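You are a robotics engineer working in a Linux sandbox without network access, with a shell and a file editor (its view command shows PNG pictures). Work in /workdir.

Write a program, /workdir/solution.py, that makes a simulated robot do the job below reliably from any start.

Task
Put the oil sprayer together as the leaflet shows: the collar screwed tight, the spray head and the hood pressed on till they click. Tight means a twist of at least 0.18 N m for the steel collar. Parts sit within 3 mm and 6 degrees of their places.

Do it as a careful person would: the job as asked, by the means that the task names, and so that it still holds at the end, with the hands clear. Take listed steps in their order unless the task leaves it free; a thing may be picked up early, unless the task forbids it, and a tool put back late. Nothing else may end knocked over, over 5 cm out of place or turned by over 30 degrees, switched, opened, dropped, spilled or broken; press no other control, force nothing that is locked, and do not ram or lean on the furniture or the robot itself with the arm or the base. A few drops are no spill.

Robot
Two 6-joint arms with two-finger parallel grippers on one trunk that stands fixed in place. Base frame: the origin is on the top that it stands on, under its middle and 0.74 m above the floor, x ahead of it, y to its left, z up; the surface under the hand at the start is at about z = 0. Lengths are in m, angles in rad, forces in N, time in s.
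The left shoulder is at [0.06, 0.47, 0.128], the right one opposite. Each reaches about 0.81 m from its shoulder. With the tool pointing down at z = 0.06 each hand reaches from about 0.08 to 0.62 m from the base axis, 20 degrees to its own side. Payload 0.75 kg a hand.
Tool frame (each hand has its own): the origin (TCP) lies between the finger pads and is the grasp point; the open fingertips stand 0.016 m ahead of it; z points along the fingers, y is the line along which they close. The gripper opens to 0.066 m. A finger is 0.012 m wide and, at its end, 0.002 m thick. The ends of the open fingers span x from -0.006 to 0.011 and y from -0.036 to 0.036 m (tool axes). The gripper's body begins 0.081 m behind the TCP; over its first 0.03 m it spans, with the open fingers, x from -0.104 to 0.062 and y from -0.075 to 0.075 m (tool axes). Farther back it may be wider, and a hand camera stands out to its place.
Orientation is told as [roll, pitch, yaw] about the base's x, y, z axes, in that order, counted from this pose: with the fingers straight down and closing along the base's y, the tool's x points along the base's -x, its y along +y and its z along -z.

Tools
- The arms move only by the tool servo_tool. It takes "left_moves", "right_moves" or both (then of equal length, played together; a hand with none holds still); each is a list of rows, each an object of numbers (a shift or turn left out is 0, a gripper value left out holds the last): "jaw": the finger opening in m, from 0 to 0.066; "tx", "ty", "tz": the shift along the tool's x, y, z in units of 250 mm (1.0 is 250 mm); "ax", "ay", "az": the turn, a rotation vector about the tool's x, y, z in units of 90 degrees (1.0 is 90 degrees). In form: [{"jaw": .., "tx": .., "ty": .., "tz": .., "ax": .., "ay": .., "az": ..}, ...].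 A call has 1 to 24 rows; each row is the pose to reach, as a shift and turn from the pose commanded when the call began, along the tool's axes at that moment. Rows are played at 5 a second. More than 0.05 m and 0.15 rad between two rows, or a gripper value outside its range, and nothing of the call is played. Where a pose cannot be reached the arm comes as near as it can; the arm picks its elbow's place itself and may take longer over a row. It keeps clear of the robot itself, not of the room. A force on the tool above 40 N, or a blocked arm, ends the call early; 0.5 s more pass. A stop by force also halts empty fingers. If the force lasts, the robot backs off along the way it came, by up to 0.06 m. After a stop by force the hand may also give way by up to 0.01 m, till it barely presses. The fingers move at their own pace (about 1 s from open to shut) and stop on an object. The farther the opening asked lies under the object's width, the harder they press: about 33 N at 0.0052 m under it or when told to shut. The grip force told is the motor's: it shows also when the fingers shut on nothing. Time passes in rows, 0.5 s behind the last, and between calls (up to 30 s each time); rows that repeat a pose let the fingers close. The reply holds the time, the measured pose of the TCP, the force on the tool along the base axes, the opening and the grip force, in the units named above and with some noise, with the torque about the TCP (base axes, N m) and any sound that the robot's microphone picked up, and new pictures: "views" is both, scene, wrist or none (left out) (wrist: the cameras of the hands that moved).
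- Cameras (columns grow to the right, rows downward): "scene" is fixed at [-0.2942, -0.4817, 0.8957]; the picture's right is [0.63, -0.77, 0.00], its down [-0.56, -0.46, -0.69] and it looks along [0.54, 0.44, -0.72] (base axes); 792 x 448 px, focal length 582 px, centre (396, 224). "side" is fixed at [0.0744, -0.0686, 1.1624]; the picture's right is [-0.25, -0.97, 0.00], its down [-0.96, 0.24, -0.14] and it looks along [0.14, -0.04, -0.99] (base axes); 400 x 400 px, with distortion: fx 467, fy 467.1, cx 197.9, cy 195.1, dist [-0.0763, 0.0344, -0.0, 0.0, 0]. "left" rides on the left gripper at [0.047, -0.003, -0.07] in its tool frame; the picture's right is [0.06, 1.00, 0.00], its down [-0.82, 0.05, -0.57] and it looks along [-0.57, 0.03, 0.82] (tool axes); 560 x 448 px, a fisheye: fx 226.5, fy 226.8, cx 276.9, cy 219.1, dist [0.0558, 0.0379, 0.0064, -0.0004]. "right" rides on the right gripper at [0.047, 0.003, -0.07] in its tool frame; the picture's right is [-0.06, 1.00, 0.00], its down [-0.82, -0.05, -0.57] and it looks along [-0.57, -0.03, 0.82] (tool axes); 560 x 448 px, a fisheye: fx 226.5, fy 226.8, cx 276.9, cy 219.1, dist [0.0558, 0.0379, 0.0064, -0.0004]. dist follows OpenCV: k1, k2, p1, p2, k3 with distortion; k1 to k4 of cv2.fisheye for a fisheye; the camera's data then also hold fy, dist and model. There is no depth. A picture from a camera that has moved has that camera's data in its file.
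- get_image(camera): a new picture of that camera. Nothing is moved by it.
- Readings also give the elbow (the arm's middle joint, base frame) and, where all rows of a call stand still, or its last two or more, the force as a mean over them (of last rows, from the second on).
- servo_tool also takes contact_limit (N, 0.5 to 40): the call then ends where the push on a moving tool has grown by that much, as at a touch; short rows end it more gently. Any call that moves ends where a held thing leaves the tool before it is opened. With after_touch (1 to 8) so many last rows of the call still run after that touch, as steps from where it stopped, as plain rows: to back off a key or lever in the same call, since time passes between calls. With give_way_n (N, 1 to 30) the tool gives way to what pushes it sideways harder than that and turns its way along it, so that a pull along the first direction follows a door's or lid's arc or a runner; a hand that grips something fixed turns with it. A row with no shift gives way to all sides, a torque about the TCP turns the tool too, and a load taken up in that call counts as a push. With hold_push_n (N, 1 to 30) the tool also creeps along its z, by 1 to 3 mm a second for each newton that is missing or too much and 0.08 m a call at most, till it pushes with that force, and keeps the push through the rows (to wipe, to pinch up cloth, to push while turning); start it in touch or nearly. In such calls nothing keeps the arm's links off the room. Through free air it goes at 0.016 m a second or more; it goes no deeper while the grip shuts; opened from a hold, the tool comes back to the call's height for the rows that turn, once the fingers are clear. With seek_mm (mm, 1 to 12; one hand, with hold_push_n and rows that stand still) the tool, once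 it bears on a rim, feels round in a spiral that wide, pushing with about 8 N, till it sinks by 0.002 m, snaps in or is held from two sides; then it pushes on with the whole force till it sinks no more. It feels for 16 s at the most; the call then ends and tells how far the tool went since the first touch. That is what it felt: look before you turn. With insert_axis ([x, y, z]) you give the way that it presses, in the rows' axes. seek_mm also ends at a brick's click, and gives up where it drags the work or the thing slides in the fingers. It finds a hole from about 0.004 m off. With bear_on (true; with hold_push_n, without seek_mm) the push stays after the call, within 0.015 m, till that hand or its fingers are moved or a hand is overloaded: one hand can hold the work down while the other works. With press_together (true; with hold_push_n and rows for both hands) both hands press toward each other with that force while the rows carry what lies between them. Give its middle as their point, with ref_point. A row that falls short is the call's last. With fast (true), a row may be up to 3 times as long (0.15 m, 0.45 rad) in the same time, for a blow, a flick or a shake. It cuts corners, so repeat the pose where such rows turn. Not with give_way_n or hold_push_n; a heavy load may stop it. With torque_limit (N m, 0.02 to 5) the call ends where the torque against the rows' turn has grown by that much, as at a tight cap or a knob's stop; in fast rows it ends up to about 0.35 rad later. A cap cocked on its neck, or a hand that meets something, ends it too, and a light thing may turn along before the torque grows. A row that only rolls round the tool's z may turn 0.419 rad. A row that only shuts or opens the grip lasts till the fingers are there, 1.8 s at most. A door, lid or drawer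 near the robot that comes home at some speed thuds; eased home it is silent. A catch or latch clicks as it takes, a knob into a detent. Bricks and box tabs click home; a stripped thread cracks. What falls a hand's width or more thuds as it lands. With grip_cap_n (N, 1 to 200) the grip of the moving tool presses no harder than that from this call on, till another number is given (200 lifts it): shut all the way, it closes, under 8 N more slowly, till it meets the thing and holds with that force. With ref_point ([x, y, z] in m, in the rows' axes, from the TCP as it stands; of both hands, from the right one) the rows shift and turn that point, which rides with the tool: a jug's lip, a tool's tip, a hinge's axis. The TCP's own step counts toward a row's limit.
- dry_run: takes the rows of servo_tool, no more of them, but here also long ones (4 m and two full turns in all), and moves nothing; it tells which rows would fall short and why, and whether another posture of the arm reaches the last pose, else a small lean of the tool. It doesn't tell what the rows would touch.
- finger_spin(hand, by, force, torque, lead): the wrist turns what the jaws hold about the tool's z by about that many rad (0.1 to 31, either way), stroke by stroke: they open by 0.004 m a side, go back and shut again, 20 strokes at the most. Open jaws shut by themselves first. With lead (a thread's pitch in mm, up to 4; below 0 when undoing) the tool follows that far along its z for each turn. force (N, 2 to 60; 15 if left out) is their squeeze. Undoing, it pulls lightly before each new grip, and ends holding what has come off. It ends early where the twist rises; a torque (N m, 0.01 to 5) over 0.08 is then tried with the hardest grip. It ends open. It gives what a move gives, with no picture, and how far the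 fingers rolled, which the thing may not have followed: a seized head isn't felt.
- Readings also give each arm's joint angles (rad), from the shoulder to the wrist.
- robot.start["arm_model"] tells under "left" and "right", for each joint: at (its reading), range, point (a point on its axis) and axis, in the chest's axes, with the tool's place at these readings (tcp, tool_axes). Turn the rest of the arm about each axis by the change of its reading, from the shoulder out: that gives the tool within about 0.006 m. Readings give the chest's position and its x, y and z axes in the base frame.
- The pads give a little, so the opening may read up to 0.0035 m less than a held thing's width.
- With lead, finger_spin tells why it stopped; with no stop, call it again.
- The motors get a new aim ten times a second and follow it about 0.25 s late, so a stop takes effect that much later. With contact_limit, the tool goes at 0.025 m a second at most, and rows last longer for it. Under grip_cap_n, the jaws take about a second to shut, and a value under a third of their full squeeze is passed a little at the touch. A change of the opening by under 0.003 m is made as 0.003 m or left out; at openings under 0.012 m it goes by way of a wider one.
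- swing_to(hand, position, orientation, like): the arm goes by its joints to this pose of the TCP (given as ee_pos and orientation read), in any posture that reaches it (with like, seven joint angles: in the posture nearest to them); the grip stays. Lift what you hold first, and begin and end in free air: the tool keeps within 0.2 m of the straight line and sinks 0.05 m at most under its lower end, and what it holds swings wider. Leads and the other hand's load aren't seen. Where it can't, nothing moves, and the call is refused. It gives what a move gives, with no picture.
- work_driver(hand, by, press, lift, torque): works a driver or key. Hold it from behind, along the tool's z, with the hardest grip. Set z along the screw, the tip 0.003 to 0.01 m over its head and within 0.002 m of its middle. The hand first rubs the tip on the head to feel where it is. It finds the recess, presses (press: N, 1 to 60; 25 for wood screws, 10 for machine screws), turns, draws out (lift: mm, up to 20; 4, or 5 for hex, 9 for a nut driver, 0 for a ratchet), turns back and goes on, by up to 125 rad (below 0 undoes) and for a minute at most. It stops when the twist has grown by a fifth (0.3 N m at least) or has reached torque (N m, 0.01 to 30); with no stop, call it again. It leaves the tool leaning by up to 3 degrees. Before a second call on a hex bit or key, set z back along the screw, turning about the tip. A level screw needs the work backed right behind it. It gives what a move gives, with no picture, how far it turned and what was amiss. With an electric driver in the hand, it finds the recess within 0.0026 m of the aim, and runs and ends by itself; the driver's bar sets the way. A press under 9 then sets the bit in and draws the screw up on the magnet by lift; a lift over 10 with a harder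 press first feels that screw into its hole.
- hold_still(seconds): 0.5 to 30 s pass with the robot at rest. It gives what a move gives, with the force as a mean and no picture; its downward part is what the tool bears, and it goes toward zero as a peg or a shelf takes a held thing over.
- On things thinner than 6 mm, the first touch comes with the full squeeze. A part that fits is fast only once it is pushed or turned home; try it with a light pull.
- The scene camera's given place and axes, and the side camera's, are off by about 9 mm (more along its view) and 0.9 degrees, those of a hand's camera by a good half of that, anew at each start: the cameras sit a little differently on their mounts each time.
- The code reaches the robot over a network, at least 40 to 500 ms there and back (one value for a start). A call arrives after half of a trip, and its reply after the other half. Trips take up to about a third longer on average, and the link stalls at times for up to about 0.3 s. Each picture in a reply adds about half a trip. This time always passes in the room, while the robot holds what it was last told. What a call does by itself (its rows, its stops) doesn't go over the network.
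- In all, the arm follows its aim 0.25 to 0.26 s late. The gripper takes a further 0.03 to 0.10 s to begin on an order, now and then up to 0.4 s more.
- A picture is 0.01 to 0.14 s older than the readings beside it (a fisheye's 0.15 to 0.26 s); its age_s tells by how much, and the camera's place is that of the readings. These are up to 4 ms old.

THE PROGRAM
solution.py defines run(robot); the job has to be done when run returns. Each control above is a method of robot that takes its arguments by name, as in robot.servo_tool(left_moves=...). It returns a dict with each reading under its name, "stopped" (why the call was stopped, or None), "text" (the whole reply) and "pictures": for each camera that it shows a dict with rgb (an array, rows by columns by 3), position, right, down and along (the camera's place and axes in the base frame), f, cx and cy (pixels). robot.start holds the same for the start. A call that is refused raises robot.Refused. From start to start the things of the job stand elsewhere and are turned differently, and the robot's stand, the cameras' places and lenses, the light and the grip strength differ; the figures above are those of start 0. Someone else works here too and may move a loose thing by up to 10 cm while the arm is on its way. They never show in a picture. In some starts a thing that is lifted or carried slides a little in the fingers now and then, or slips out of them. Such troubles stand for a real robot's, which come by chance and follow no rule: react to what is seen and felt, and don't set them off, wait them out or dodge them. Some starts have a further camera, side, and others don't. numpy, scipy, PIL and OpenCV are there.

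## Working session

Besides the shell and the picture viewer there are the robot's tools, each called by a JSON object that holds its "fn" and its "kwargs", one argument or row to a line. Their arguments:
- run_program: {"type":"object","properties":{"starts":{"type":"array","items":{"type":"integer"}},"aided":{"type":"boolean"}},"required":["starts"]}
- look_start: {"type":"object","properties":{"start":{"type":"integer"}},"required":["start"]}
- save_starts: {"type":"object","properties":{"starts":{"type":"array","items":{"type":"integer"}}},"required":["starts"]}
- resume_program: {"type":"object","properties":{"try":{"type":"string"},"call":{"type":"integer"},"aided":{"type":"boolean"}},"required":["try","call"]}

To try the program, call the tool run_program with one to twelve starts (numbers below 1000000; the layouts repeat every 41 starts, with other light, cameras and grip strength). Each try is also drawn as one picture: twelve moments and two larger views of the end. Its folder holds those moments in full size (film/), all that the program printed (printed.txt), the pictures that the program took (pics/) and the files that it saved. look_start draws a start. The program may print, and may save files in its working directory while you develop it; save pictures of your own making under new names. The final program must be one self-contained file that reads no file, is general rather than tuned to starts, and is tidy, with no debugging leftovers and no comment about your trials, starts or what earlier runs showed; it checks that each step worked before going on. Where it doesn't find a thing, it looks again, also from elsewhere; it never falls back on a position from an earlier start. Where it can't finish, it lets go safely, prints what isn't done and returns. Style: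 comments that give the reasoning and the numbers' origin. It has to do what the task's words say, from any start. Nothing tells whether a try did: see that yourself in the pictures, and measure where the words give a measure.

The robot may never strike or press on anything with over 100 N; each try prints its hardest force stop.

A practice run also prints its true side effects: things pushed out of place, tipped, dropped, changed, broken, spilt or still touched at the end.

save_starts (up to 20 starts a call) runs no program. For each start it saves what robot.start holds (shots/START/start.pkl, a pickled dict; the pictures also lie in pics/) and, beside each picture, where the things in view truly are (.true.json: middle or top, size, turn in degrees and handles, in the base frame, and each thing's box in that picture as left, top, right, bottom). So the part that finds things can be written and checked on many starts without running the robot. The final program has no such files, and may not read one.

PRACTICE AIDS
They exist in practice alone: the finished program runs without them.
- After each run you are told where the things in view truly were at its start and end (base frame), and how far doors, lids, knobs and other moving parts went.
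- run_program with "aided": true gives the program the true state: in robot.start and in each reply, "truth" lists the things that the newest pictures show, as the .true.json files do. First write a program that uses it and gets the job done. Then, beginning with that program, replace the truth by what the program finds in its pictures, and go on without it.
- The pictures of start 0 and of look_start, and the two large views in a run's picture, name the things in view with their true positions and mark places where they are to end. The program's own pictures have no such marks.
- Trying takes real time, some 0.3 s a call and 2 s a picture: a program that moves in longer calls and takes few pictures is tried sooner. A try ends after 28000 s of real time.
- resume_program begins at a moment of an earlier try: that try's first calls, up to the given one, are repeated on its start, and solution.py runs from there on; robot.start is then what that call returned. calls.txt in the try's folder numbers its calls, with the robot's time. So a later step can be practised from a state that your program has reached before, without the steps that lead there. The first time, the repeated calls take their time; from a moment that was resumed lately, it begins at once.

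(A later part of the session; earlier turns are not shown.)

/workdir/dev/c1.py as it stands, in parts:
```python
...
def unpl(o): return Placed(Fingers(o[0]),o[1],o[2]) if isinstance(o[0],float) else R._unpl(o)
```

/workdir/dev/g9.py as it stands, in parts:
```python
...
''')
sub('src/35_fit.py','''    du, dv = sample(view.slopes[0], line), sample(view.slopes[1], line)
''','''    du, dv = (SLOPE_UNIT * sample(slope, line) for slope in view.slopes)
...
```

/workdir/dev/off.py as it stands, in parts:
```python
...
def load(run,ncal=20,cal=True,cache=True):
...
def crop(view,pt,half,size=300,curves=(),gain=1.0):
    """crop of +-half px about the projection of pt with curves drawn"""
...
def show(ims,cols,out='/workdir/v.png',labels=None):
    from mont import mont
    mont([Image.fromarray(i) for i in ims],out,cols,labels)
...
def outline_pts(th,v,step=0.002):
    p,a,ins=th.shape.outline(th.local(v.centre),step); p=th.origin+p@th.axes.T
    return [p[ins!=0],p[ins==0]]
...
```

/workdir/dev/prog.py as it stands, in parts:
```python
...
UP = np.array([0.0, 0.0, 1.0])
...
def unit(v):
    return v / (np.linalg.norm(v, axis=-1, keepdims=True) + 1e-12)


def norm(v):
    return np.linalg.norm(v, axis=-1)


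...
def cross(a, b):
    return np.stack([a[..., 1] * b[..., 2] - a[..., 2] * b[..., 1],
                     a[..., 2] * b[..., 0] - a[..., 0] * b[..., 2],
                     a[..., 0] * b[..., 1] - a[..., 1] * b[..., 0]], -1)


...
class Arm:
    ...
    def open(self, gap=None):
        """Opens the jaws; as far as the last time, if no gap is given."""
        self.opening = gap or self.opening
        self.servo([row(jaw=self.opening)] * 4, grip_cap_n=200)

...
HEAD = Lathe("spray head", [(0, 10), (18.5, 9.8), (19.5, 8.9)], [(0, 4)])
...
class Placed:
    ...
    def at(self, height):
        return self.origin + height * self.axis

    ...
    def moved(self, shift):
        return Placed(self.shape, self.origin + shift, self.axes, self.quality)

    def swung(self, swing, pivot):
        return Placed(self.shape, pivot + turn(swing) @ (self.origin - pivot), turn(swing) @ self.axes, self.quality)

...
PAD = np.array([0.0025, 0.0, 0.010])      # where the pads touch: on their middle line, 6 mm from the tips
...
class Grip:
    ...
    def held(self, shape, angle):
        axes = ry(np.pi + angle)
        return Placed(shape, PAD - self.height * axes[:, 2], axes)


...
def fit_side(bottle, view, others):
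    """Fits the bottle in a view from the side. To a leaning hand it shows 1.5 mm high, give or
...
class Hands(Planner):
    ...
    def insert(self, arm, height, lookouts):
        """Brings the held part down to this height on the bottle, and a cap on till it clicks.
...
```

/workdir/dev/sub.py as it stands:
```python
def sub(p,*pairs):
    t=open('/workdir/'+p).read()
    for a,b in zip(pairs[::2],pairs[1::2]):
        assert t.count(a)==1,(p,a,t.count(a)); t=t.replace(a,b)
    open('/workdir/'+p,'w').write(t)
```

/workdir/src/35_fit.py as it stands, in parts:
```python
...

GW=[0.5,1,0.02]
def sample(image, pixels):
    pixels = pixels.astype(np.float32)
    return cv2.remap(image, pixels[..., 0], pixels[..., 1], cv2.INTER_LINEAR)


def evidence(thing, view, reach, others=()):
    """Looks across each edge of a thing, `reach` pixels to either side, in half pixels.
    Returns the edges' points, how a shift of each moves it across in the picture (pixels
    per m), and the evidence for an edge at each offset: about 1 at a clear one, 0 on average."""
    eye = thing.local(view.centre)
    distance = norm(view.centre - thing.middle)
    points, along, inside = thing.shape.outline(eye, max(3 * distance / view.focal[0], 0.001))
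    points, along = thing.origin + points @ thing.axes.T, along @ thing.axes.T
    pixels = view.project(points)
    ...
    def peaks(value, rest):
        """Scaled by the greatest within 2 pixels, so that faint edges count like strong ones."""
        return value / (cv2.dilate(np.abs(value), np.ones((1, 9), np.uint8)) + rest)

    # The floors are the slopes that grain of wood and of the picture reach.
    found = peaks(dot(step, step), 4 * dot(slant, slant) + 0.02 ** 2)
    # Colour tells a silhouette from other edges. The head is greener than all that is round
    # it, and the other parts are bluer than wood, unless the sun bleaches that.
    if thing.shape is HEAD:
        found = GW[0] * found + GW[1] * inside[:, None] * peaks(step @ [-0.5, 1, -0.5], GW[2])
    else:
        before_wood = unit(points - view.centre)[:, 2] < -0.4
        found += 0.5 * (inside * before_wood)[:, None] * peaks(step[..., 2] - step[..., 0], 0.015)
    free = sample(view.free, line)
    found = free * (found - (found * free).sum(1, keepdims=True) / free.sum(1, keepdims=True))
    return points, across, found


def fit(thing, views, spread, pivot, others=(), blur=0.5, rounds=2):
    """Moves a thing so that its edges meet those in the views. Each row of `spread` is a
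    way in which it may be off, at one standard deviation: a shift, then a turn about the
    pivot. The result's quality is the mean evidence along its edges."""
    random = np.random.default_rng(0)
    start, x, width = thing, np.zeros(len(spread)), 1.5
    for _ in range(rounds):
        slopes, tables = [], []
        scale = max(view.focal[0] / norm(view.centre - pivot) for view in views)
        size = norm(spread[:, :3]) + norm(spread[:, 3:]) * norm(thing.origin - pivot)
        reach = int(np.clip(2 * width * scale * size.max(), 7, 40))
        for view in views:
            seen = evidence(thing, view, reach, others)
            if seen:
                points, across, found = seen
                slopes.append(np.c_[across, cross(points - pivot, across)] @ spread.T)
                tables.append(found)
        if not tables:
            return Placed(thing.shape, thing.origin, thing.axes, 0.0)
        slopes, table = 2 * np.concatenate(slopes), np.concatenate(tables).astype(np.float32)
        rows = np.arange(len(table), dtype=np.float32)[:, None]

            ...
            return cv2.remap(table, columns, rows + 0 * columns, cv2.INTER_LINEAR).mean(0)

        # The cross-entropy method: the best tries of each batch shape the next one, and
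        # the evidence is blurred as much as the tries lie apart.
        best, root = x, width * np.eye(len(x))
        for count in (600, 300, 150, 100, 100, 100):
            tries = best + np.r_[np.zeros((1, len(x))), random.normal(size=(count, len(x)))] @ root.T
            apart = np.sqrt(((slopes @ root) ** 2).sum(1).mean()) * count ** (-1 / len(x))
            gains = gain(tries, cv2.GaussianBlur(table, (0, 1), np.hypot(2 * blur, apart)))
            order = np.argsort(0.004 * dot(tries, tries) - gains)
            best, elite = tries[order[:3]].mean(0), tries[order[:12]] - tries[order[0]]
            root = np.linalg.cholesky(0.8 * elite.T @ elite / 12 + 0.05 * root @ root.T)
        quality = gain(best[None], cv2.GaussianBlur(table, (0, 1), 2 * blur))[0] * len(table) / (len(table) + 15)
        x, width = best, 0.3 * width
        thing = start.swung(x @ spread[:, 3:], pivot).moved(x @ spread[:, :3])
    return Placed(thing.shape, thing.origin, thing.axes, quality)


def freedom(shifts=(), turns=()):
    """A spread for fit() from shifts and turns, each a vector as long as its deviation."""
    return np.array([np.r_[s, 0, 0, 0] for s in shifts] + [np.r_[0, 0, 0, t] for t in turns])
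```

```bash
cd /workdir && cat src/80_job.py; cat build.py; cat dev/t13.py
```

```text
# ---------------------------------------------------------------- the job

PITCH, THREAD = 0.003, 4 * np.pi      # the collar sinks 6 mm in two turns
# The wrist reads about a quarter more than it gives, and 0.04 N m of friction on top. So
# this reading is some 0.3 N m at the collar: well over 0.18, and half of what the pads can give.
TIGHT = 0.45
TRIES = 12


class Job(Hands):
    def __init__(self, rig):
        super().__init__(rig)
        self.seats = {}          # the parts on the bottle, with the heights of their feet
        self.turned = 0.0        # how far the collar has been screwed on
        self.carried = None      # the latest Carry, with the stance in which the part was taken
        self.views = []          # those for the calibration, until it has worked
        self.background = None   # a chart's planes with the edges of what is no part

    @property
    def todo(self):
        """The parts that are not home yet, in the leaflet's order."""
        return [part for part in PARTS[1:] if self.seats.get(part) != HOME[part]]

    # -- looking round

    def survey(self, number):
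        """Looks over the table with both hands and finds what is on it. Each further survey
        is taken from other places, and from higher, as the sprayer has grown."""
        shift = np.array([0.02 * np.cos(2.4 * number), 0.04 * np.sin(2.4 * number), 0.03]) * (number > 0)
        views = []
        for arm in self.rig.arms:
            arm.open(OPEN)
            arm.follow(arm.joint_path(parked(arm)))
        for arm in self.rig.arms:
            for q in survey_angles(arm, shift):
                arm.follow(arm.joint_path(q))
                views.append(arm.look())
            arm.follow(arm.joint_path(parked(arm)))
        if BOARD not in self.things:
            self.views += views
            self.find_furniture(self.views, calibrate(self.rig.arms, self.views))
            self.views = []
        self.find_things(views, again=number > 0)

    def find_things(self, views, again):
        """The part that was last in work may be on the table, or on the bottle: home, resting,
        or caught on its last edge. The bottle is looked for in each of these shapes."""
        chart = Chart(views)
        self.things = {BOARD: self.things[BOARD], BLOCK: self.find_block(chart)}
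        # The edges of board, leaflet and grain can pass for a lying part, so once known they are left out.
        if self.background is not None:
            chart.planes -= self.background
        part = next(iter(self.todo), None) if self.carried else None
        self.seats.pop(part, None)
        heights = sorted({HOME[part], REST[part], EDGES[part][-1]}) if part else []
        stacks = [Stack(self.seats)] + [Stack({**self.seats, part: height}) for height in heights]

        def missing():
            return [shape for shape in FOUND if shape not in (*self.things, *self.seats)]

        def look_for(shapes, share):
            for shape in shapes:
                self.search(stacks if shape is BOTTLE else [shape], chart, share * FOUND[shape])

        look_for(missing(), 1.0)
        if self.background is None and not missing():
            bare = [self.things[shape].distance(on_grid(self.things[shape].middle[2])) > 0.015 for shape in PARTS]
            self.background = np.float16(chart.planes) * np.all(bare, 0).reshape(GRID.shape[:2])
        # What stands in glare or has fallen over shows less well. On looking again a fainter
        # match will do, now that the places of all that is plain are ruled out.
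        look_for([shape for shape in missing() if again and shape is not part], FAINT)
        if part and BOTTLE in self.things:
            seen = self.things[BOTTLE]
            self.things[BOTTLE] = Placed(stacks[0], seen.origin, seen.axes)
            on_it = self.mouth_votes(part, views) > 0 if part in INNER else part in seen.shape.seats
            if on_it and part not in self.things:
                self.note_on_bottle(part, seen.shape.seats.get(part, REST[part]), views)
            elif part not in self.things:
                look_for([part], FAINT)
        if missing():
            raise Trouble(f"the {missing()[0].name} was not found")

    def mouth_votes(self, part, views):
        """The votes of the views for the filter tube or the pump being the last thing put into the bottle."""
        bottle = Placed(BOTTLE, self.things[BOTTLE].origin, self.things[BOTTLE].axes)
        say('mouth',part.name,np.round(darkness(bottle, 0.004, 0.022, views),2)) #dev
        return filter_on_top(bottle, views) * (1 if part is FILTER else -1)

    def note_on_bottle(self, part, height, views):
        """A part that is caught counts as loose, and so does a cap that has not clicked: it will
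        be taken off and put on anew. The collar is home only once it has been felt to be tight."""
        if self.rig.clicked if part in CAPS else height <= REST[part]:
            self.set_seat(part, height + 0.0005 if part is COLLAR else HOME[part])
        else:
            bottle = self.things[BOTTLE]
            guess = Placed(part, bottle.at(height), bottle.axes)
            self.things[part] = fit(guess, nearest_views(views, guess.middle),
                                    freedom(0.003 * np.eye(3), 0.08 * np.eye(3)[:2]), guess.middle)
        say('on bottle',part.name,height,part in self.things) #dev

    def set_seat(self, part, height):
        self.seats[part] = height
        foot = self.things[BOTTLE].origin
        self.things[BOTTLE] = resting(Stack(self.seats), STANDING, np.r_[foot[:2], self.floor(foot)])

    # -- the steps

    def place_bottle(self):
        """Moves the bottle to where both hands can work on it, unless it is well placed."""
        bottle = self.things[BOTTLE]
        reach = max(norm((bottle.origin - arm.shoulder)[:2]) for arm in self.rig.arms)
        choices = [(self.outlook(bottle.origin, self.todo), None)] if way_of(bottle) == STANDING and reach < 0.57 else []
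        for spot in self.free_spots(BOTTLE, 4):
            carry = self.carry(bottle, resting(bottle.shape, STANDING, spot))
            choices.append((self.outlook(spot, self.todo) + carry.cost + 3 * bool(self.seats), carry))
        say('bottle',[(round(c,1),k and k.put and k.put.place[:2]) for c,k in choices]) #dev
        cost, carry = cheapest(choices)
        if cost == np.inf:
            raise Trouble("there is no place to work on the bottle")
        if carry:
            self.move(carry)

    def pick(self, part):
        """Takes a part in a grip in which it can be mounted. Where that is awkward, the part is
        first set down elsewhere or another way up; each time, a little more awkwardness is borne."""
        for bearable in range(6, 12):
            carry = self.mounting(self.things[part])
            cost, first = self.detour(part) if carry.cost > bearable else (np.inf, None)
            with suppress(OtherEnd):
                if cost < carry.cost:
                    self.move(first)
                elif carry.arm:
                    say('mount',part.name,'cost %.1f'%carry.cost,carry.arm.name,carry.grip.height,carry.held.axis) #dev
                    self.take(carry)
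                    return carry
                else:
                    break
        raise Trouble(f"the {part.name} cannot be taken where it is")

    def mount(self, part):
        """Takes a part from the table and puts it on the bottle."""
        self.rig.clicked = False
        carry = self.pick(part)
        arm, watcher = carry.arm, self.rig.other(carry.arm)
        self.insert(arm, REST[part] + carry.grip.drop, self.bring(carry))
        self.release(arm)
        # An inner part shows in the bottle's mouth. With an outer one the bottle's outline has to
        # fit as well as without it, or nearly: the head adds little to that outline.
        without = self.sight(watcher)[2]
        self.set_seat(part, HOME[part] if part in CAPS else REST[part])
        seen = self.sight(watcher)[2]
        if seen < GLIMPSED or (self.mouth_votes(part, [arm.look()]) < 0 if part in INNER else seen < 0.9 * without):
            del self.seats[part]
            raise Trouble(f"the {part.name} is not seen on the bottle")

    def screw(self):
        """Screws the collar tight while the other hand holds the bottle."""
        cost, arm, turning, hold = self.screwing()
        if cost == np.inf:
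            raise Trouble("there is no room to hold the bottle")
        holder = self.rig.other(arm)
        say('screw cost %.1f'%cost,arm.name,hold.place,hold.axes[:,2]) #dev
        self.park(arm)
        for hand in (holder, arm):
            hand.open(OPEN)
        self.travel(holder, hold.above)
        holder.way_out = holder.pose()
        holder.line(hold.place, hold.axes, 0.012)
        holder.shut()
        st(holder,'holds') #dev
        if not holder.holds(2 * BOTTLE.radius):
            raise Trouble("the bottle is not between the fingers")
        # The collar's axis has to be the wrist's, or it would be swung round.
        self.come_down(arm, turning, BOTTLE, self.seats[COLLAR] + COLLAR_GRIP, PAD * UP)
        self.tighten(arm, arm.q[5])
        self.set_seat(COLLAR, HOME[COLLAR])
        self.release(arm)
        self.park(arm)
        self.release(holder)

    def stroke(self, arm, start, by):
        """Takes a new grip at the roll `start` and turns the collar, until the twist rises.
        With 16 N the pads slip at 0.35 N m, which spares the thread when the stop comes late."""
        back = np.linspace(0, start - arm.q[5], 8)[1:]
        arm.servo([row(jaw=0.056)] * 2 + [row(swing=roll * UP, jaw=0.056) for roll in back])
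        arm.shut(16)
        if not arm.holds(2 * COLLAR.radius):
            raise Trouble("the collar is not between the fingers")
        # The first stroke bears down a little, so that the thread takes.
        sink = PITCH * by / (2 * np.pi) + 0.0015 * (self.turned < STROKE / 2)
        start = arm.q[5]
        reply = arm.servo([row(share * sink * UP, share * by * UP) for share in np.linspace(0, 1, 25)[1:]],
                          torque_limit=0.12 if by > 0 else 0.5)
        self.turned += arm.q[5] - start
        self.set_seat(COLLAR, REST[COLLAR] - PITCH * np.clip(self.turned, 0, THREAD - 0.5) / (2 * np.pi))
        say('stroke turned %.2f'%self.turned,'twist',arm.twist,'gap %.1f'%(arm.gap*1000),arm.pose()[0]*1000,bool(reply['stopped'])) #dev
        return bool(reply["stopped"]) or arm.twist > 0.2

    def tighten(self, arm, middle):
        """Turns the collar in strokes about the roll `middle`, until it is tight."""
        enough = TIGHT
        for _ in range(20):
            before = self.turned
            if not self.stroke(arm, middle - STROKE / 2, STROKE):
                continue
            if self.turned > THREAD - 2:
                # With the full grip, each small step adds up to 0.1 N m.
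                for _ in range(16):
                    arm.servo([row(swing=0.025 * UP)] * 2, grip_cap_n=200)
                    say('twist',arm.twist) #dev
                    if arm.twist > enough:
                        return
                # The pads have slipped with the full grip, so less will do in the next one.
                enough = 0.8 * TIGHT
            elif self.turned < before + 0.3:
                # It binds before the thread's end even in a new grip, so it is cocked: undo it.
                for _ in range(int(self.turned / STROKE) + 2):
                    self.stroke(arm, middle + STROKE / 2, -STROKE)
                self.turned = 0.0
        raise Trouble("the collar does not go tight")

    def assemble(self):
        """Does the steps that are left."""
        self.place_bottle()
        for part in self.todo:
            dump(self) #dev
            if part not in self.seats:
                self.mount(part)
                self.turned = 0.0
            dump(self) #dev
            if part is COLLAR:
                self.screw()

    def clear_hands(self):
        """Empties both hands and parks them. A part that has entered its place is let go
        there; any other is set down on the board."""
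        for arm in sorted(self.rig.arms, key=lambda arm: -arm.pose()[0][2]):
            part = arm.load and arm.holds(self.carried.grip.width) and arm.load.shape.part
            if part and part not in self.seats and not (arm.way_out and self.entered(arm)):
                self.put_back(arm)
            elif arm.way_out or arm.load:
                self.release(arm)
            self.park(arm)

    def entered(self, arm):
        part = arm.load.shape
        return part in ENTRY and self.foot(arm) < ENTRY[part] - 0.006 and self.off_axis(arm) < 0.005


def run(robot):
    job, done = Job(Rig(robot)), False
    for number in range(TRIES):
        try:
            if number:
                job.clear_hands()
            # The last two tries only serve to let go safely.
            if not done and number < TRIES - 2:
                job.survey(number)
                dump(job) #dev
                job.assemble()
                done = True
                job.clear_hands()
            break
        except Trouble as trouble:
            say('TROUBLE',trouble); dump(job) #dev
            print(f"Trouble: {trouble}.")
            job.mishaps.append(job.heading)
    left = ", ".join(part.name for part in job.todo) or "the last check"
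    print("The oil sprayer is put together." if done else f"Not done: {left}.")
"""python3 build.py [run:call] [tail.py ...]: concatenates src/ (and dev tails) into solution.py; no arguments: the final program"""
import glob,sys
t=''.join(open(f).read() for f in sorted(glob.glob('/workdir/src/*.py')))
open('/workdir/dev/prog.py','w').write(t)
args=sys.argv[1:]
if args:
    rp=None
    if ':' in args[0]: a,b=args.pop(0).split(':'); rp=(a,int(b))
    t+=f'\nREPLAY={rp!r}\n'
else: t=''.join(l for l in t.splitlines(True) if not l.rstrip().endswith('#dev'))
for a in args: t+='\n'+open(a).read()
open('/workdir/solution.py','w').write(t.rstrip('\n')+'\n')
compile(t,'s','exec')
from c1 import *
D=pickle.load(open('/tmp/heads.pkl','rb')); D.sort(key=lambda d:d[:2]); ims=[]; lab=[]
VAR=[[1,0,0.02],[0.5,1,0.02],[0.5,1,0.04],[0.7,0.7,0.03]]
for name,k,part,seen,was,others,item in D:
    ws=[]; b0=unpl(item[0][2])
    for v,ss,sw,so in item:
        v.free=np.float32(v.free); b=unpl(sw); s=fit_side(b,v,[unpl(o) for o in so]); L=b.shape.length; v.centre=v.centre+b.at(L)-s.at(L); ws.append(v)
    f=unpl(item[1][3][0]); f1=unpl(others[0]); held=unpl(was).moved(f.origin-f1.origin); across=unit(cross(b.origin-ws[0].centre,UP)); doubt=.003
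    f2=fit(f,ws,freedom([doubt*across,doubt*cross(across,UP),doubt*UP]),f.origin,[held]); held=held.moved(f2.origin-f.origin); axes=f.axes; pad=f2.origin+axes@PAD
    shifts=doubt*(axes*[.5,.12,.7]).T; turns=[3*doubt*axes[:,0],12*doubt*axes[:,1]]; o=[]; cs=[]
    for g in VAR:
        prog.GW[:]=g
        fits=[fit(held.swung(axes@sw,pad),ws,freedom(shifts,turns),pad,[f2,b]) for sw in product((0,),(0,.12,-.12,.25,-.25),[0])]
        s=max(fits,key=lambda s:s.quality+.04*(s is fits[0])); d=(s.origin-held.origin)@axes*1e3
        o.append('q%.2f x%5.1f z%5.1f t%4.1f'%(s.quality,d[0],d[2],np.degrees(norm(cross(s.axis,held.axis))))); cs.append(s)
    print(name,k,' | '.join(o),flush=True)
    if norm(cs[0].origin-cs[1].origin)>0.0012:
        for v in ws: ims.append(crop(v,held.origin+0.005*UP,227*0.025/norm(v.centre-held.origin),260,[np.concatenate(outline_pts(c,v,0.003)) for c in cs[:2]],1.3)[::-1,::-1].copy()); lab.append(f'{name} {k}')
show(ims,6,labels=lab)
```

```bash
cd /workdir && ls -la /tmp/*.pkl; cat dev/sub.py; cat dev/c1.py | head -80; cat dev/g6.py; cat dev/h5.py
```

```text
-rw-r--r-- 1 agent agent  72406138 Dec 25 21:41 /tmp/heads.pkl
-rw-r--r-- 1 agent agent     36954 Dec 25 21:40 /tmp/res0.pkl
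-rw-r--r-- 1 agent agent     37345 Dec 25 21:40 /tmp/res1.pkl
-rw-r--r-- 1 agent agent      3153 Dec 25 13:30 /tmp/s.pkl
-rw-r--r-- 1 agent agent 174961139 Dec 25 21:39 /tmp/sights0.pkl
-rw-r--r-- 1 agent agent 176971804 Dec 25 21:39 /tmp/sights1.pkl
def sub(p,*pairs):
    t=open('/workdir/'+p).read()
    for a,b in zip(pairs[::2],pairs[1::2]):
        assert t.count(a)==1,(p,a,t.count(a)); t=t.replace(a,b)
    open('/workdir/'+p,'w').write(t)
from off import *
import types
def state(run,s,k):
    """rig, views, Job at the dump nearest before call k"""
    rig,views,_=load(glob.glob(f'/workdir/runs/{run}*_start{s}')[0],cal=False); J=Job(rig)
    S=pickle.load(open(rig.dir+'/states.pkl','rb')); d=S[max([x for x in S if x<=k] or [min(S)])]
    R.undump(J,d)
    for v in views: v.locate()
    J.notes=pickle.load(open(rig.dir+'/notes.pkl','rb')) if os.path.exists(rig.dir+'/notes.pkl') else []
    return rig,views,J
R=types.ModuleType('R'); R.__dict__.update({k:v for k,v in prog.__dict__.items() if not k.startswith('__')}); exec(open('/workdir/dev/rec.py').read(),R.__dict__)
def unpl(o): return Placed(Fingers(o[0]),o[1],o[2]) if isinstance(o[0],float) else R._unpl(o)
from c1 import *
import gc
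for d in sorted(glob.glob('/workdir/runs/02[6-9]_start*')+glob.glob('/workdir/runs/03*_start*'))[int(sys.argv[1])::2]:
    run,s=os.path.basename(d).split('_start')
    if not os.path.exists(d+'/log.pkl'): continue
    rig,views,J=state(run,s,9999); S=pickle.load(open(d+'/states.pkl','rb')); o=[]
    V={v.k:v for v in views}; N=J.notes
    for i,(k,tag,name,seen,was,others,nv) in enumerate(N):
        if tag!='sight' or others or not isinstance(was[0],dict): continue
        prev=[n for n in N[:i] if n[1]=='sight']
        if not prev or len(prev[-1][4][0])>=len(was[0]): continue
        v=V[k]; b=unpl(was); n=len(was[0]); r=[]
        if n<3: continue
        across=cross(unit((b.origin-v.centre)*[1,1,0]),UP)
        def q(m,last):
            st={p:HOME[p] for p in PARTS[1:m]}
            if m==4 and last: st[COLLAR]=REST[COLLAR]
            return fit(Placed(Stack(st),b.origin+0.0015*UP,b.axes),[v],freedom([0.0025*across,0.0012*UP]),b.at(0.112)).quality
        me=q(n,True)
        if n>3: r.append('+%s %.2f'%(PARTS[n-1].name[:2],me/q(n-1,False)))
        if n<6 and n!=4: r.append('-%s %.2f'%(PARTS[n].name[:2],q(n+1,True)/me))
        o.append(' '.join(r))
    print(run,s,' | '.join(o),flush=True); del rig,views,J,V; gc.collect()
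from c1 import *
import gc
prog.say=lambda *a:None
ds=sorted(glob.glob('/workdir/runs/02[2-9]_start*')+glob.glob('/workdir/runs/03*_start*')+glob.glob('/workdir/runs/010_start*'),key=lambda d:int(d.split('start')[1])%41)
for d in ds[int(sys.argv[1])::2]:
    run,s=os.path.basename(d).split('_start')
    if not os.path.exists(d+'/log.pkl'): continue
    try: rig,views,pts=load(d)
    except Exception as e: print(run,s,'load',e); continue
    views=views[:20]; J=Job(rig); J.find_furniture(views,pts); C={}; T=truth(int(s)%41); orig=J.refit
    def refit(g,v,doubt=0.003):
        t=orig(g,v,doubt); C.setdefault(t.shape.part,[]).append((WAYS[t.shape.part].get(way_of(g),1)*t.quality*g.quality,t)); return t
    J.refit=refit; o=[]
    try: J.find_things(views,False)
    except Trouble as e: o.append(str(e))
    for n,p in NAMES.items():
        c=sorted(C[p],key=lambda c:-c[0]); b=c[0]; r=[x for x in c if norm(x[1].middle-b[1].middle)>0.02 or x[1].axis@b[1].axis<0.7]
        err=norm(b[1].middle[:2]-np.array(T[n]['centre'][:2])); tw=LYING if 45<T[n]['tilt']<135 else STANDING if T[n]['tilt']<=45 else INVERTED
        o.append('%s %.2f/%.2f%s%s'%(n[:2],b[0],r[0][0] if r else 0,'!' if r and r[0][0]>0.65*b[0] else ' ','WRONG' if err>0.02 or tw!=way_of(b[1]) else ''))
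    print('%2d'%(int(s)%41),run,s,*o,flush=True); del rig,views,J,C,orig; gc.collect()
```

```bash
cd /workdir && cat > /tmp/e.py <<'E'
import sys; sys.path.insert(0,'/workdir/dev')
from sub import sub
sub('src/35_fit.py','''    if thing.shape is HEAD:
        found = GW[0] * found + GW[1] * inside[:, None] * peaks(step @ [-0.5, 1, -0.5], GW[2])
    else:
        before_wood = unit(points - view.centre)[:, 2] < -0.4
        found += 0.5 * (inside * before_wood)[:, None] * peaks(step[..., 2] - step[..., 0], 0.015)
''','''    before_wood = unit(points - view.centre)[:, 2] < -0.4
    found += 0.5 * (inside * before_wood)[:, None] * peaks(step[..., 2] - step[..., 0], 0.015)
    if thing.shape is HEAD:
        ends = np.abs(along @ thing.axis) < 0.5
        found += (inside * np.where(ends, GW[0], GW[1]))[:, None] * peaks(step @ [-0.5, 1, -0.5], GW[2])
''','GW=[0.5,1,0.02]','GW=[0,0,0.02]')
sub('dev/t13.py','VAR=[[1,0,0.02],[0.5,1,0.02],[0.5,1,0.04],[0.7,0.7,0.03]]','VAR=[[0,0,0.02],[1.5,0,0.02],[3,0,0.02],[1.5,0.3,0.02]]')
E
python3 /tmp/e.py && python3 build.py dev/rec.py dev/main.py && cd dev && time python3 t13.py
```

```text
027_122 301 q0.21 x  0.3 z  4.6 t 0.3 | q0.43 x  1.6 z -2.7 t 3.1 | q0.70 x  1.5 z -2.7 t 4.0 | q0.44 x  1.3 z -2.7 t 3.4
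027_123 214 q0.22 x -0.7 z -2.2 t 0.4 | q0.68 x  1.7 z -2.4 t 1.2 | q1.14 x  1.7 z -2.4 t 1.3 | q0.69 x  1.7 z -2.4 t 1.2
027_124 269 q0.29 x -0.3 z -2.3 t 1.8 | q0.71 x -0.3 z -2.7 t 2.0 | q1.17 x -0.3 z -2.8 t 2.3 | q0.72 x -0.4 z -2.7 t 2.0
027_125 299 q0.20 x -3.2 z  2.4 t 0.2 | q0.56 x -3.1 z  2.2 t 0.2 | q0.98 x -3.5 z  1.9 t 1.5 | q0.57 x -3.1 z  2.2 t 0.2
027_127 226 q0.17 x  2.3 z -3.2 t 1.7 | q0.55 x  2.3 z -3.9 t 2.3 | q0.95 x  2.4 z -4.1 t 1.8 | q0.56 x  2.2 z -3.9 t 2.2
027_128 301 q0.20 x  0.2 z -3.3 t 0.2 | q0.67 x  0.1 z -3.2 t 0.6 | q1.15 x -0.1 z -3.1 t 0.8 | q0.67 x  0.0 z -3.2 t 0.7
027_129 274 q0.19 x  1.3 z -3.7 t 1.2 | q0.52 x  1.1 z -4.3 t 0.5 | q0.89 x  1.3 z -4.3 t 1.3 | q0.53 x  0.9 z -4.3 t 0.6
030_130 276 q0.16 x  3.0 z -3.6 t 0.6 | q0.62 x  3.2 z -3.8 t 0.5 | q1.02 x  4.3 z -3.8 t 0.8 | q0.63 x  3.1 z -3.8 t 0.4
030_131 228 q0.27 x  0.2 z -0.5 t 0.8 | q0.72 x  0.2 z -0.5 t 1.4 | q1.16 x  0.1 z -0.6 t 1.9 | q0.72 x  0.2 z -0.5 t 1.6
030_132 232 q0.25 x  1.1 z  1.0 t 0.5 | q0.75 x  1.1 z  1.0 t 0.8 | q1.25 x  1.0 z  1.0 t 0.8 | q0.77 x  1.1 z  1.0 t 0.7
030_138 251 q0.32 x  1.5 z -3.1 t 0.6 | q0.76 x  1.3 z -3.2 t 1.0 | q1.19 x  1.3 z -3.2 t 1.1 | q0.78 x  1.4 z -3.2 t 1.0
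031_133 286 q0.16 x  1.0 z -1.4 t 0.7 | q0.50 x  0.8 z -1.5 t 0.9 | q0.84 x  0.5 z -1.7 t 1.4 | q0.52 x  0.7 z -1.6 t 1.2
031_134 223 q0.28 x  0.4 z -2.6 t 0.3 | q0.68 x  0.5 z -2.5 t 0.4 | q1.11 x  0.5 z -2.7 t 0.5 | q0.68 x  0.5 z -2.6 t 0.4
031_135 287 q0.28 x  1.8 z -2.7 t 2.8 | q0.69 x  1.8 z -2.8 t 2.4 | q1.11 x  1.8 z -2.9 t 2.2 | q0.71 x  1.8 z -2.8 t 2.4
031_136 353 q0.16 x  1.5 z -7.1 t 7.2 | q0.59 x  0.7 z -6.1 t 1.1 | q1.01 x  0.6 z -6.0 t 0.6 | q0.58 x  0.8 z -6.1 t 0.8
031_136 420 q0.18 x  1.2 z -4.9 t 0.6 | q0.66 x  1.6 z -5.2 t 1.1 | q1.25 x  1.6 z -5.2 t 1.2 | q0.71 x  1.6 z -5.2 t 1.0
031_137 290 q0.12 x  0.8 z -1.0 t 2.7 | q0.40 x  3.0 z -1.5 t 0.7 | q0.67 x  2.8 z -1.6 t 0.7 | q0.41 x  0.6 z -1.4 t 2.3
031_139 233 q0.24 x  0.8 z -1.7 t 1.5 | q0.58 x  0.2 z -1.9 t 0.8 | q0.93 x -2.6 z -1.7 t 3.2 | q0.58 x  0.2 z -1.9 t 1.0
031_140 247 q0.13 x  2.0 z  2.1 t 0.2 | q0.52 x  4.6 z -6.3 t 2.9 | q0.94 x  4.7 z -6.2 t 2.5 | q0.54 x  4.7 z -6.3 t 2.9
032_141 233 q0.27 x -0.8 z  1.9 t 1.5 | q0.64 x -0.7 z  1.9 t 2.3 | q1.00 x -0.6 z  2.0 t 2.3 | q0.66 x -0.7 z  1.9 t 2.2
032_142 233 q0.26 x  0.6 z -1.0 t 2.8 | q0.64 x  0.5 z -1.7 t 1.5 | q1.10 x  0.5 z -1.8 t 2.2 | q0.64 x  0.5 z -1.7 t 1.7
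032_143 220 q0.20 x  0.8 z  1.0 t 1.8 | q0.51 x  0.8 z  0.9 t 2.1 | q0.84 x  0.5 z  0.8 t 1.9 | q0.52 x  0.8 z  0.9 t 1.9
032_144 233 q0.27 x -0.5 z -1.1 t 1.8 | q0.65 x -1.0 z -1.3 t 2.0 | q1.04 x -1.2 z -1.4 t 1.6 | q0.64 x -1.0 z -1.3 t 1.7
032_145 234 q0.20 x  1.0 z -0.7 t 1.1 | q0.74 x  1.0 z -0.6 t 0.6 | q1.28 x  1.2 z -0.5 t 0.6 | q0.75 x  0.9 z -0.6 t 0.5
032_146 249 q0.08 x  1.8 z  2.4 t 2.2 | q0.31 x  0.2 z -0.2 t 0.3 | q0.54 x  0.2 z -0.2 t 0.6 | q0.31 x  0.4 z -0.1 t 0.2
032_147 287 q0.24 x  0.5 z -1.1 t 0.6 | q0.58 x  3.0 z -1.7 t 3.7 | q0.97 x  2.3 z -1.8 t 4.6 | q0.60 x  2.3 z -1.6 t 3.7
033_148 390 q0.26 x  1.7 z -2.3 t 3.7 | q0.73 x  2.0 z -2.1 t 2.5 | q1.21 x  2.6 z -2.1 t 2.2 | q0.75 x  2.3 z -2.1 t 2.6
033_149 228 q0.27 x -0.8 z -0.5 t 1.2 | q0.74 x -1.0 z -0.7 t 0.8 | q1.21 x -0.9 z -0.8 t 1.6 | q0.75 x -1.0 z -0.7 t 0.9
033_150 249 q0.29 x  1.4 z  1.4 t 0.2 | q0.64 x  1.5 z  1.3 t 0.2 | q0.98 x  1.5 z  1.3 t 0.3 | q0.65 x  1.4 z  1.3 t 0.3
033_151 280 q0.18 x  0.0 z -0.5 t 2.8 | q0.55 x  1.1 z -1.7 t 2.4 | q0.94 x  1.0 z -1.7 t 2.4 | q0.57 x  1.1 z -1.7 t 2.5
033_152 291 q0.26 x  0.2 z -0.5 t 1.7 | q0.64 x  0.2 z -0.6 t 2.2 | q1.01 x  0.2 z -0.7 t 2.6 | q0.64 x  0.1 z -0.6 t 2.1
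033_153 334 q0.15 x -0.7 z -2.7 t 1.9 | q0.60 x -0.9 z -2.8 t 0.6 | q1.07 x -2.7 z -3.0 t 0.5 | q0.60 x  0.9 z -2.8 t 0.5
033_153 357 q0.27 x -0.5 z  3.7 t 0.0 | q0.34 x  2.4 z -9.8 t12.4 | q0.65 x  2.0 z-10.0 t12.2 | q0.36 x  4.2 z -9.6 t12.4
033_153 370 q0.10 x  1.7 z  3.7 t16.1 | q0.21 x  2.3 z -6.9 t11.6 | q0.39 x  2.4 z -6.9 t11.4 | q0.21 x  2.2 z -6.9 t11.2
033_153 435 q0.16 x  0.6 z -1.2 t 0.7 | q0.36 x -0.3 z -4.1 t 0.3 | q0.68 x -2.8 z -3.2 t 0.2 | q0.37 x -0.4 z -4.0 t 0.2
033_154 230 q0.23 x -1.5 z -0.6 t 2.0 | q0.62 x  0.1 z -2.0 t 4.5 | q1.04 x  0.3 z -2.0 t 5.2 | q0.62 x  0.1 z -1.9 t 4.4
real	0m16.096s
user	0m23.171s
sys	0m0.532s
```

```bash
cd /workdir && cp dev/src_033/35_fit.py src/35_fit.py && cat > /tmp/e.py <<'E'
import sys; sys.path.insert(0,'/workdir/dev')
from sub import sub
sub('src/35_fit.py','def evidence(thing, view, reach, others=()):','def evidence(thing, view, reach, others, green):',
'''    free = sample(view.free, line)
''','''    if green:
        found += 1.5 * inside[:, None] * peaks(step @ [-0.5, 1, -0.5], 0.02)
    free = sample(view.free, line)
''',
'def fit(thing, views, spread, pivot, others=(), blur=0.5, rounds=2):','def fit(thing, views, spread, pivot, others=(), green=False):',
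'''    pivot. The result's quality is the mean evidence along its edges."""''','''    pivot. `others` may hide it; `green`: it is greener than all round it. The result's
    quality is the mean evidence along its edges."""''',
'for _ in range(rounds):','for _ in range(2):',
'evidence(thing, view, reach, others)\n','evidence(thing, view, reach, others, green)\n',
'np.hypot(2 * blur, apart)','np.hypot(1, apart)',
'(0, 1), 2 * blur))','(0, 1), 1))')
E
python3 /tmp/e.py; grep -n "blur=\|rounds=" src/*.py dev/rec.py dev/c*.py dev/off.py; python3 build.py dev/rec.py dev/main.py; cat > dev/t14.py <<'E'
from c1 import *
D=pickle.load(open('/tmp/heads.pkl','rb')); D.sort(key=lambda d:d[:2]); ims=[]; lab=[]
for name,k,part,seen,was,others,item in D:
    ws=[]; b0=unpl(item[0][2])
    for v,ss,sw,so in item:
        v.free=np.float32(v.free); b=unpl(sw); s=fit_side(b,v,[unpl(o) for o in so]); L=b.shape.length; v.centre=v.centre+b.at(L)-s.at(L); ws.append(v)
    f=unpl(item[1][3][0]); f1=unpl(others[0]); held=unpl(was).moved(f.origin-f1.origin); across=unit(cross(b.origin-ws[0].centre,UP)); doubt=.003
    f2=fit(f,ws,freedom([doubt*across,doubt*cross(across,UP),doubt*UP]),f.origin,[held]); held=held.moved(f2.origin-f.origin); axes=f.axes; pad=f2.origin+axes@PAD
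    shifts=doubt*(axes*[.5,.12,.7]).T; turns=[3*doubt*axes[:,0],12*doubt*axes[:,1]]; o=[]; cs=[]
    for g in (0,1):
        h=held; sh=shifts
        if g:
            gr=fit(held,ws,freedom(shifts,turns),pad,[f2,b],True); h=held.moved((gr.middle-held.middle)*UP); sh=shifts*[1,1,0.3]; o.append('G q%.2f'%gr.quality)
        fits=[fit(h.swung(axes@sw,pad),ws,freedom(sh,turns),pad,[f2,b]) for sw in product((0,),(0,.12,-.12,.25,-.25),[0])]
        s=max(fits,key=lambda s:s.quality+.04*(s is fits[0])); d=(s.origin-held.origin)@axes*1e3
        o.append('q%.2f x%5.1f z%5.1f t%4.1f'%(s.quality,d[0],d[2],np.degrees(norm(cross(s.axis,held.axis))))); cs.append(s)
    print(name,k,' | '.join(o),flush=True)
    if norm(cs[0].origin-cs[1].origin)>0.0012:
        for v in ws: ims.append(crop(v,held.origin+0.005*UP,227*0.025/norm(v.centre-held.origin),260,[np.concatenate(outline_pts(c,v,0.003)) for c in cs[:2]],1.3)[::-1,::-1].copy()); lab.append(f'{name} {k}')
show(ims,6,labels=lab)
E
cd dev; python3 t14.py
```

```text
027_122 301 q0.21 x  0.3 z  4.6 t 0.3 | G q0.52 | q0.16 x  1.0 z -2.8 t 2.8
027_123 214 q0.22 x -0.7 z -2.2 t 0.4 | G q0.76 | q0.22 x  1.5 z -2.3 t 0.2
027_124 269 q0.29 x -0.3 z -2.3 t 1.8 | G q0.74 | q0.29 x -0.3 z -2.3 t 1.6
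027_125 299 q0.20 x -3.2 z  2.4 t 0.2 | G q0.60 | q0.20 x -3.2 z  2.3 t 0.2
027_127 226 q0.17 x  2.3 z -3.2 t 1.7 | G q0.65 | q0.17 x  2.2 z -3.4 t 1.9
027_128 301 q0.20 x  0.2 z -3.3 t 0.2 | G q0.72 | q0.20 x  0.1 z -3.3 t 0.2
027_129 274 q0.19 x  1.3 z -3.7 t 1.2 | G q0.58 | q0.19 x  1.3 z -3.8 t 1.4
030_130 276 q0.16 x  3.0 z -3.6 t 0.6 | G q0.69 | q0.16 x  3.0 z -3.5 t 0.9
030_131 228 q0.27 x  0.2 z -0.5 t 0.8 | G q0.75 | q0.27 x  0.3 z -0.5 t 0.8
030_132 232 q0.25 x  1.1 z  1.0 t 0.5 | G q0.84 | q0.25 x  1.1 z  1.0 t 0.3
030_138 251 q0.32 x  1.5 z -3.1 t 0.6 | G q0.85 | q0.32 x  1.4 z -3.2 t 0.2
031_133 286 q0.16 x  1.0 z -1.4 t 0.7 | G q0.56 | q0.16 x  1.1 z -1.4 t 0.7
031_134 223 q0.28 x  0.4 z -2.6 t 0.3 | G q0.68 | q0.29 x  0.4 z -2.4 t 0.4
031_135 287 q0.28 x  1.8 z -2.7 t 2.8 | G q0.78 | q0.27 x  1.9 z -2.7 t 2.9
031_136 353 q0.16 x  1.5 z -7.1 t 7.2 | G q0.59 | q0.19 x  0.9 z -6.4 t 1.8
031_136 420 q0.18 x  1.2 z -4.9 t 0.6 | G q0.72 | q0.19 x  1.5 z -4.9 t 0.1
031_137 290 q0.12 x  0.8 z -1.0 t 2.7 | G q0.47 | q0.13 x  0.5 z -1.0 t 1.4
031_139 233 q0.24 x  0.8 z -1.7 t 1.5 | G q0.60 | q0.24 x  0.7 z -1.7 t 1.5
031_140 247 q0.13 x  2.0 z  2.1 t 0.2 | G q0.60 | q0.16 x  4.0 z -6.5 t 2.6
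032_141 233 q0.27 x -0.8 z  1.9 t 1.5 | G q0.74 | q0.28 x -0.9 z  1.9 t 1.7
032_142 233 q0.26 x  0.6 z -1.0 t 2.8 | G q0.68 | q0.25 x  0.6 z -1.1 t 2.8
032_143 220 q0.20 x  0.8 z  1.0 t 1.8 | G q0.59 | q0.20 x  0.9 z  1.1 t 1.9
032_144 233 q0.27 x -0.5 z -1.1 t 1.8 | G q0.68 | q0.27 x -0.4 z -1.1 t 1.8
032_145 234 q0.20 x  1.0 z -0.7 t 1.1 | G q0.82 | q0.20 x  1.2 z -0.7 t 0.9
032_146 249 q0.08 x  1.8 z  2.4 t 2.2 | G q0.37 | q0.07 x  1.4 z  1.1 t 1.5
032_147 287 q0.24 x  0.5 z -1.1 t 0.6 | G q0.69 | q0.22 x  0.5 z -1.2 t 1.5
033_148 390 q0.26 x  1.7 z -2.3 t 3.7 | G q0.79 | q0.26 x  1.4 z -2.3 t 3.6
033_149 228 q0.27 x -0.8 z -0.5 t 1.2 | G q0.78 | q0.27 x -0.8 z -0.5 t 1.0
033_150 249 q0.29 x  1.4 z  1.4 t 0.2 | G q0.71 | q0.29 x  1.4 z  1.4 t 0.2
033_151 280 q0.18 x  0.0 z -0.5 t 2.8 | G q0.63 | q0.18 x  0.1 z -0.7 t 2.9
033_152 291 q0.26 x  0.2 z -0.5 t 1.7 | G q0.69 | q0.26 x  0.1 z -0.5 t 1.8
033_153 334 q0.15 x -0.7 z -2.7 t 1.9 | G q0.62 | q0.16 x -0.7 z -2.8 t 2.0
033_153 357 q0.27 x -0.5 z  3.7 t 0.0 | G q0.22 | q0.11 x -2.9 z -4.1 t 3.0
033_153 370 q0.10 x  1.7 z  3.7 t16.1 | G q0.15 | q0.04 x  3.2 z -6.6 t 2.5
033_153 435 q0.16 x  0.6 z -1.2 t 0.7 | G q0.40 | q0.13 x  0.4 z -4.9 t 2.5
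033_154 230 q0.23 x -1.5 z -0.6 t 2.0 | G q0.66 | q0.23 x -1.4 z -0.7 t 1.9
```

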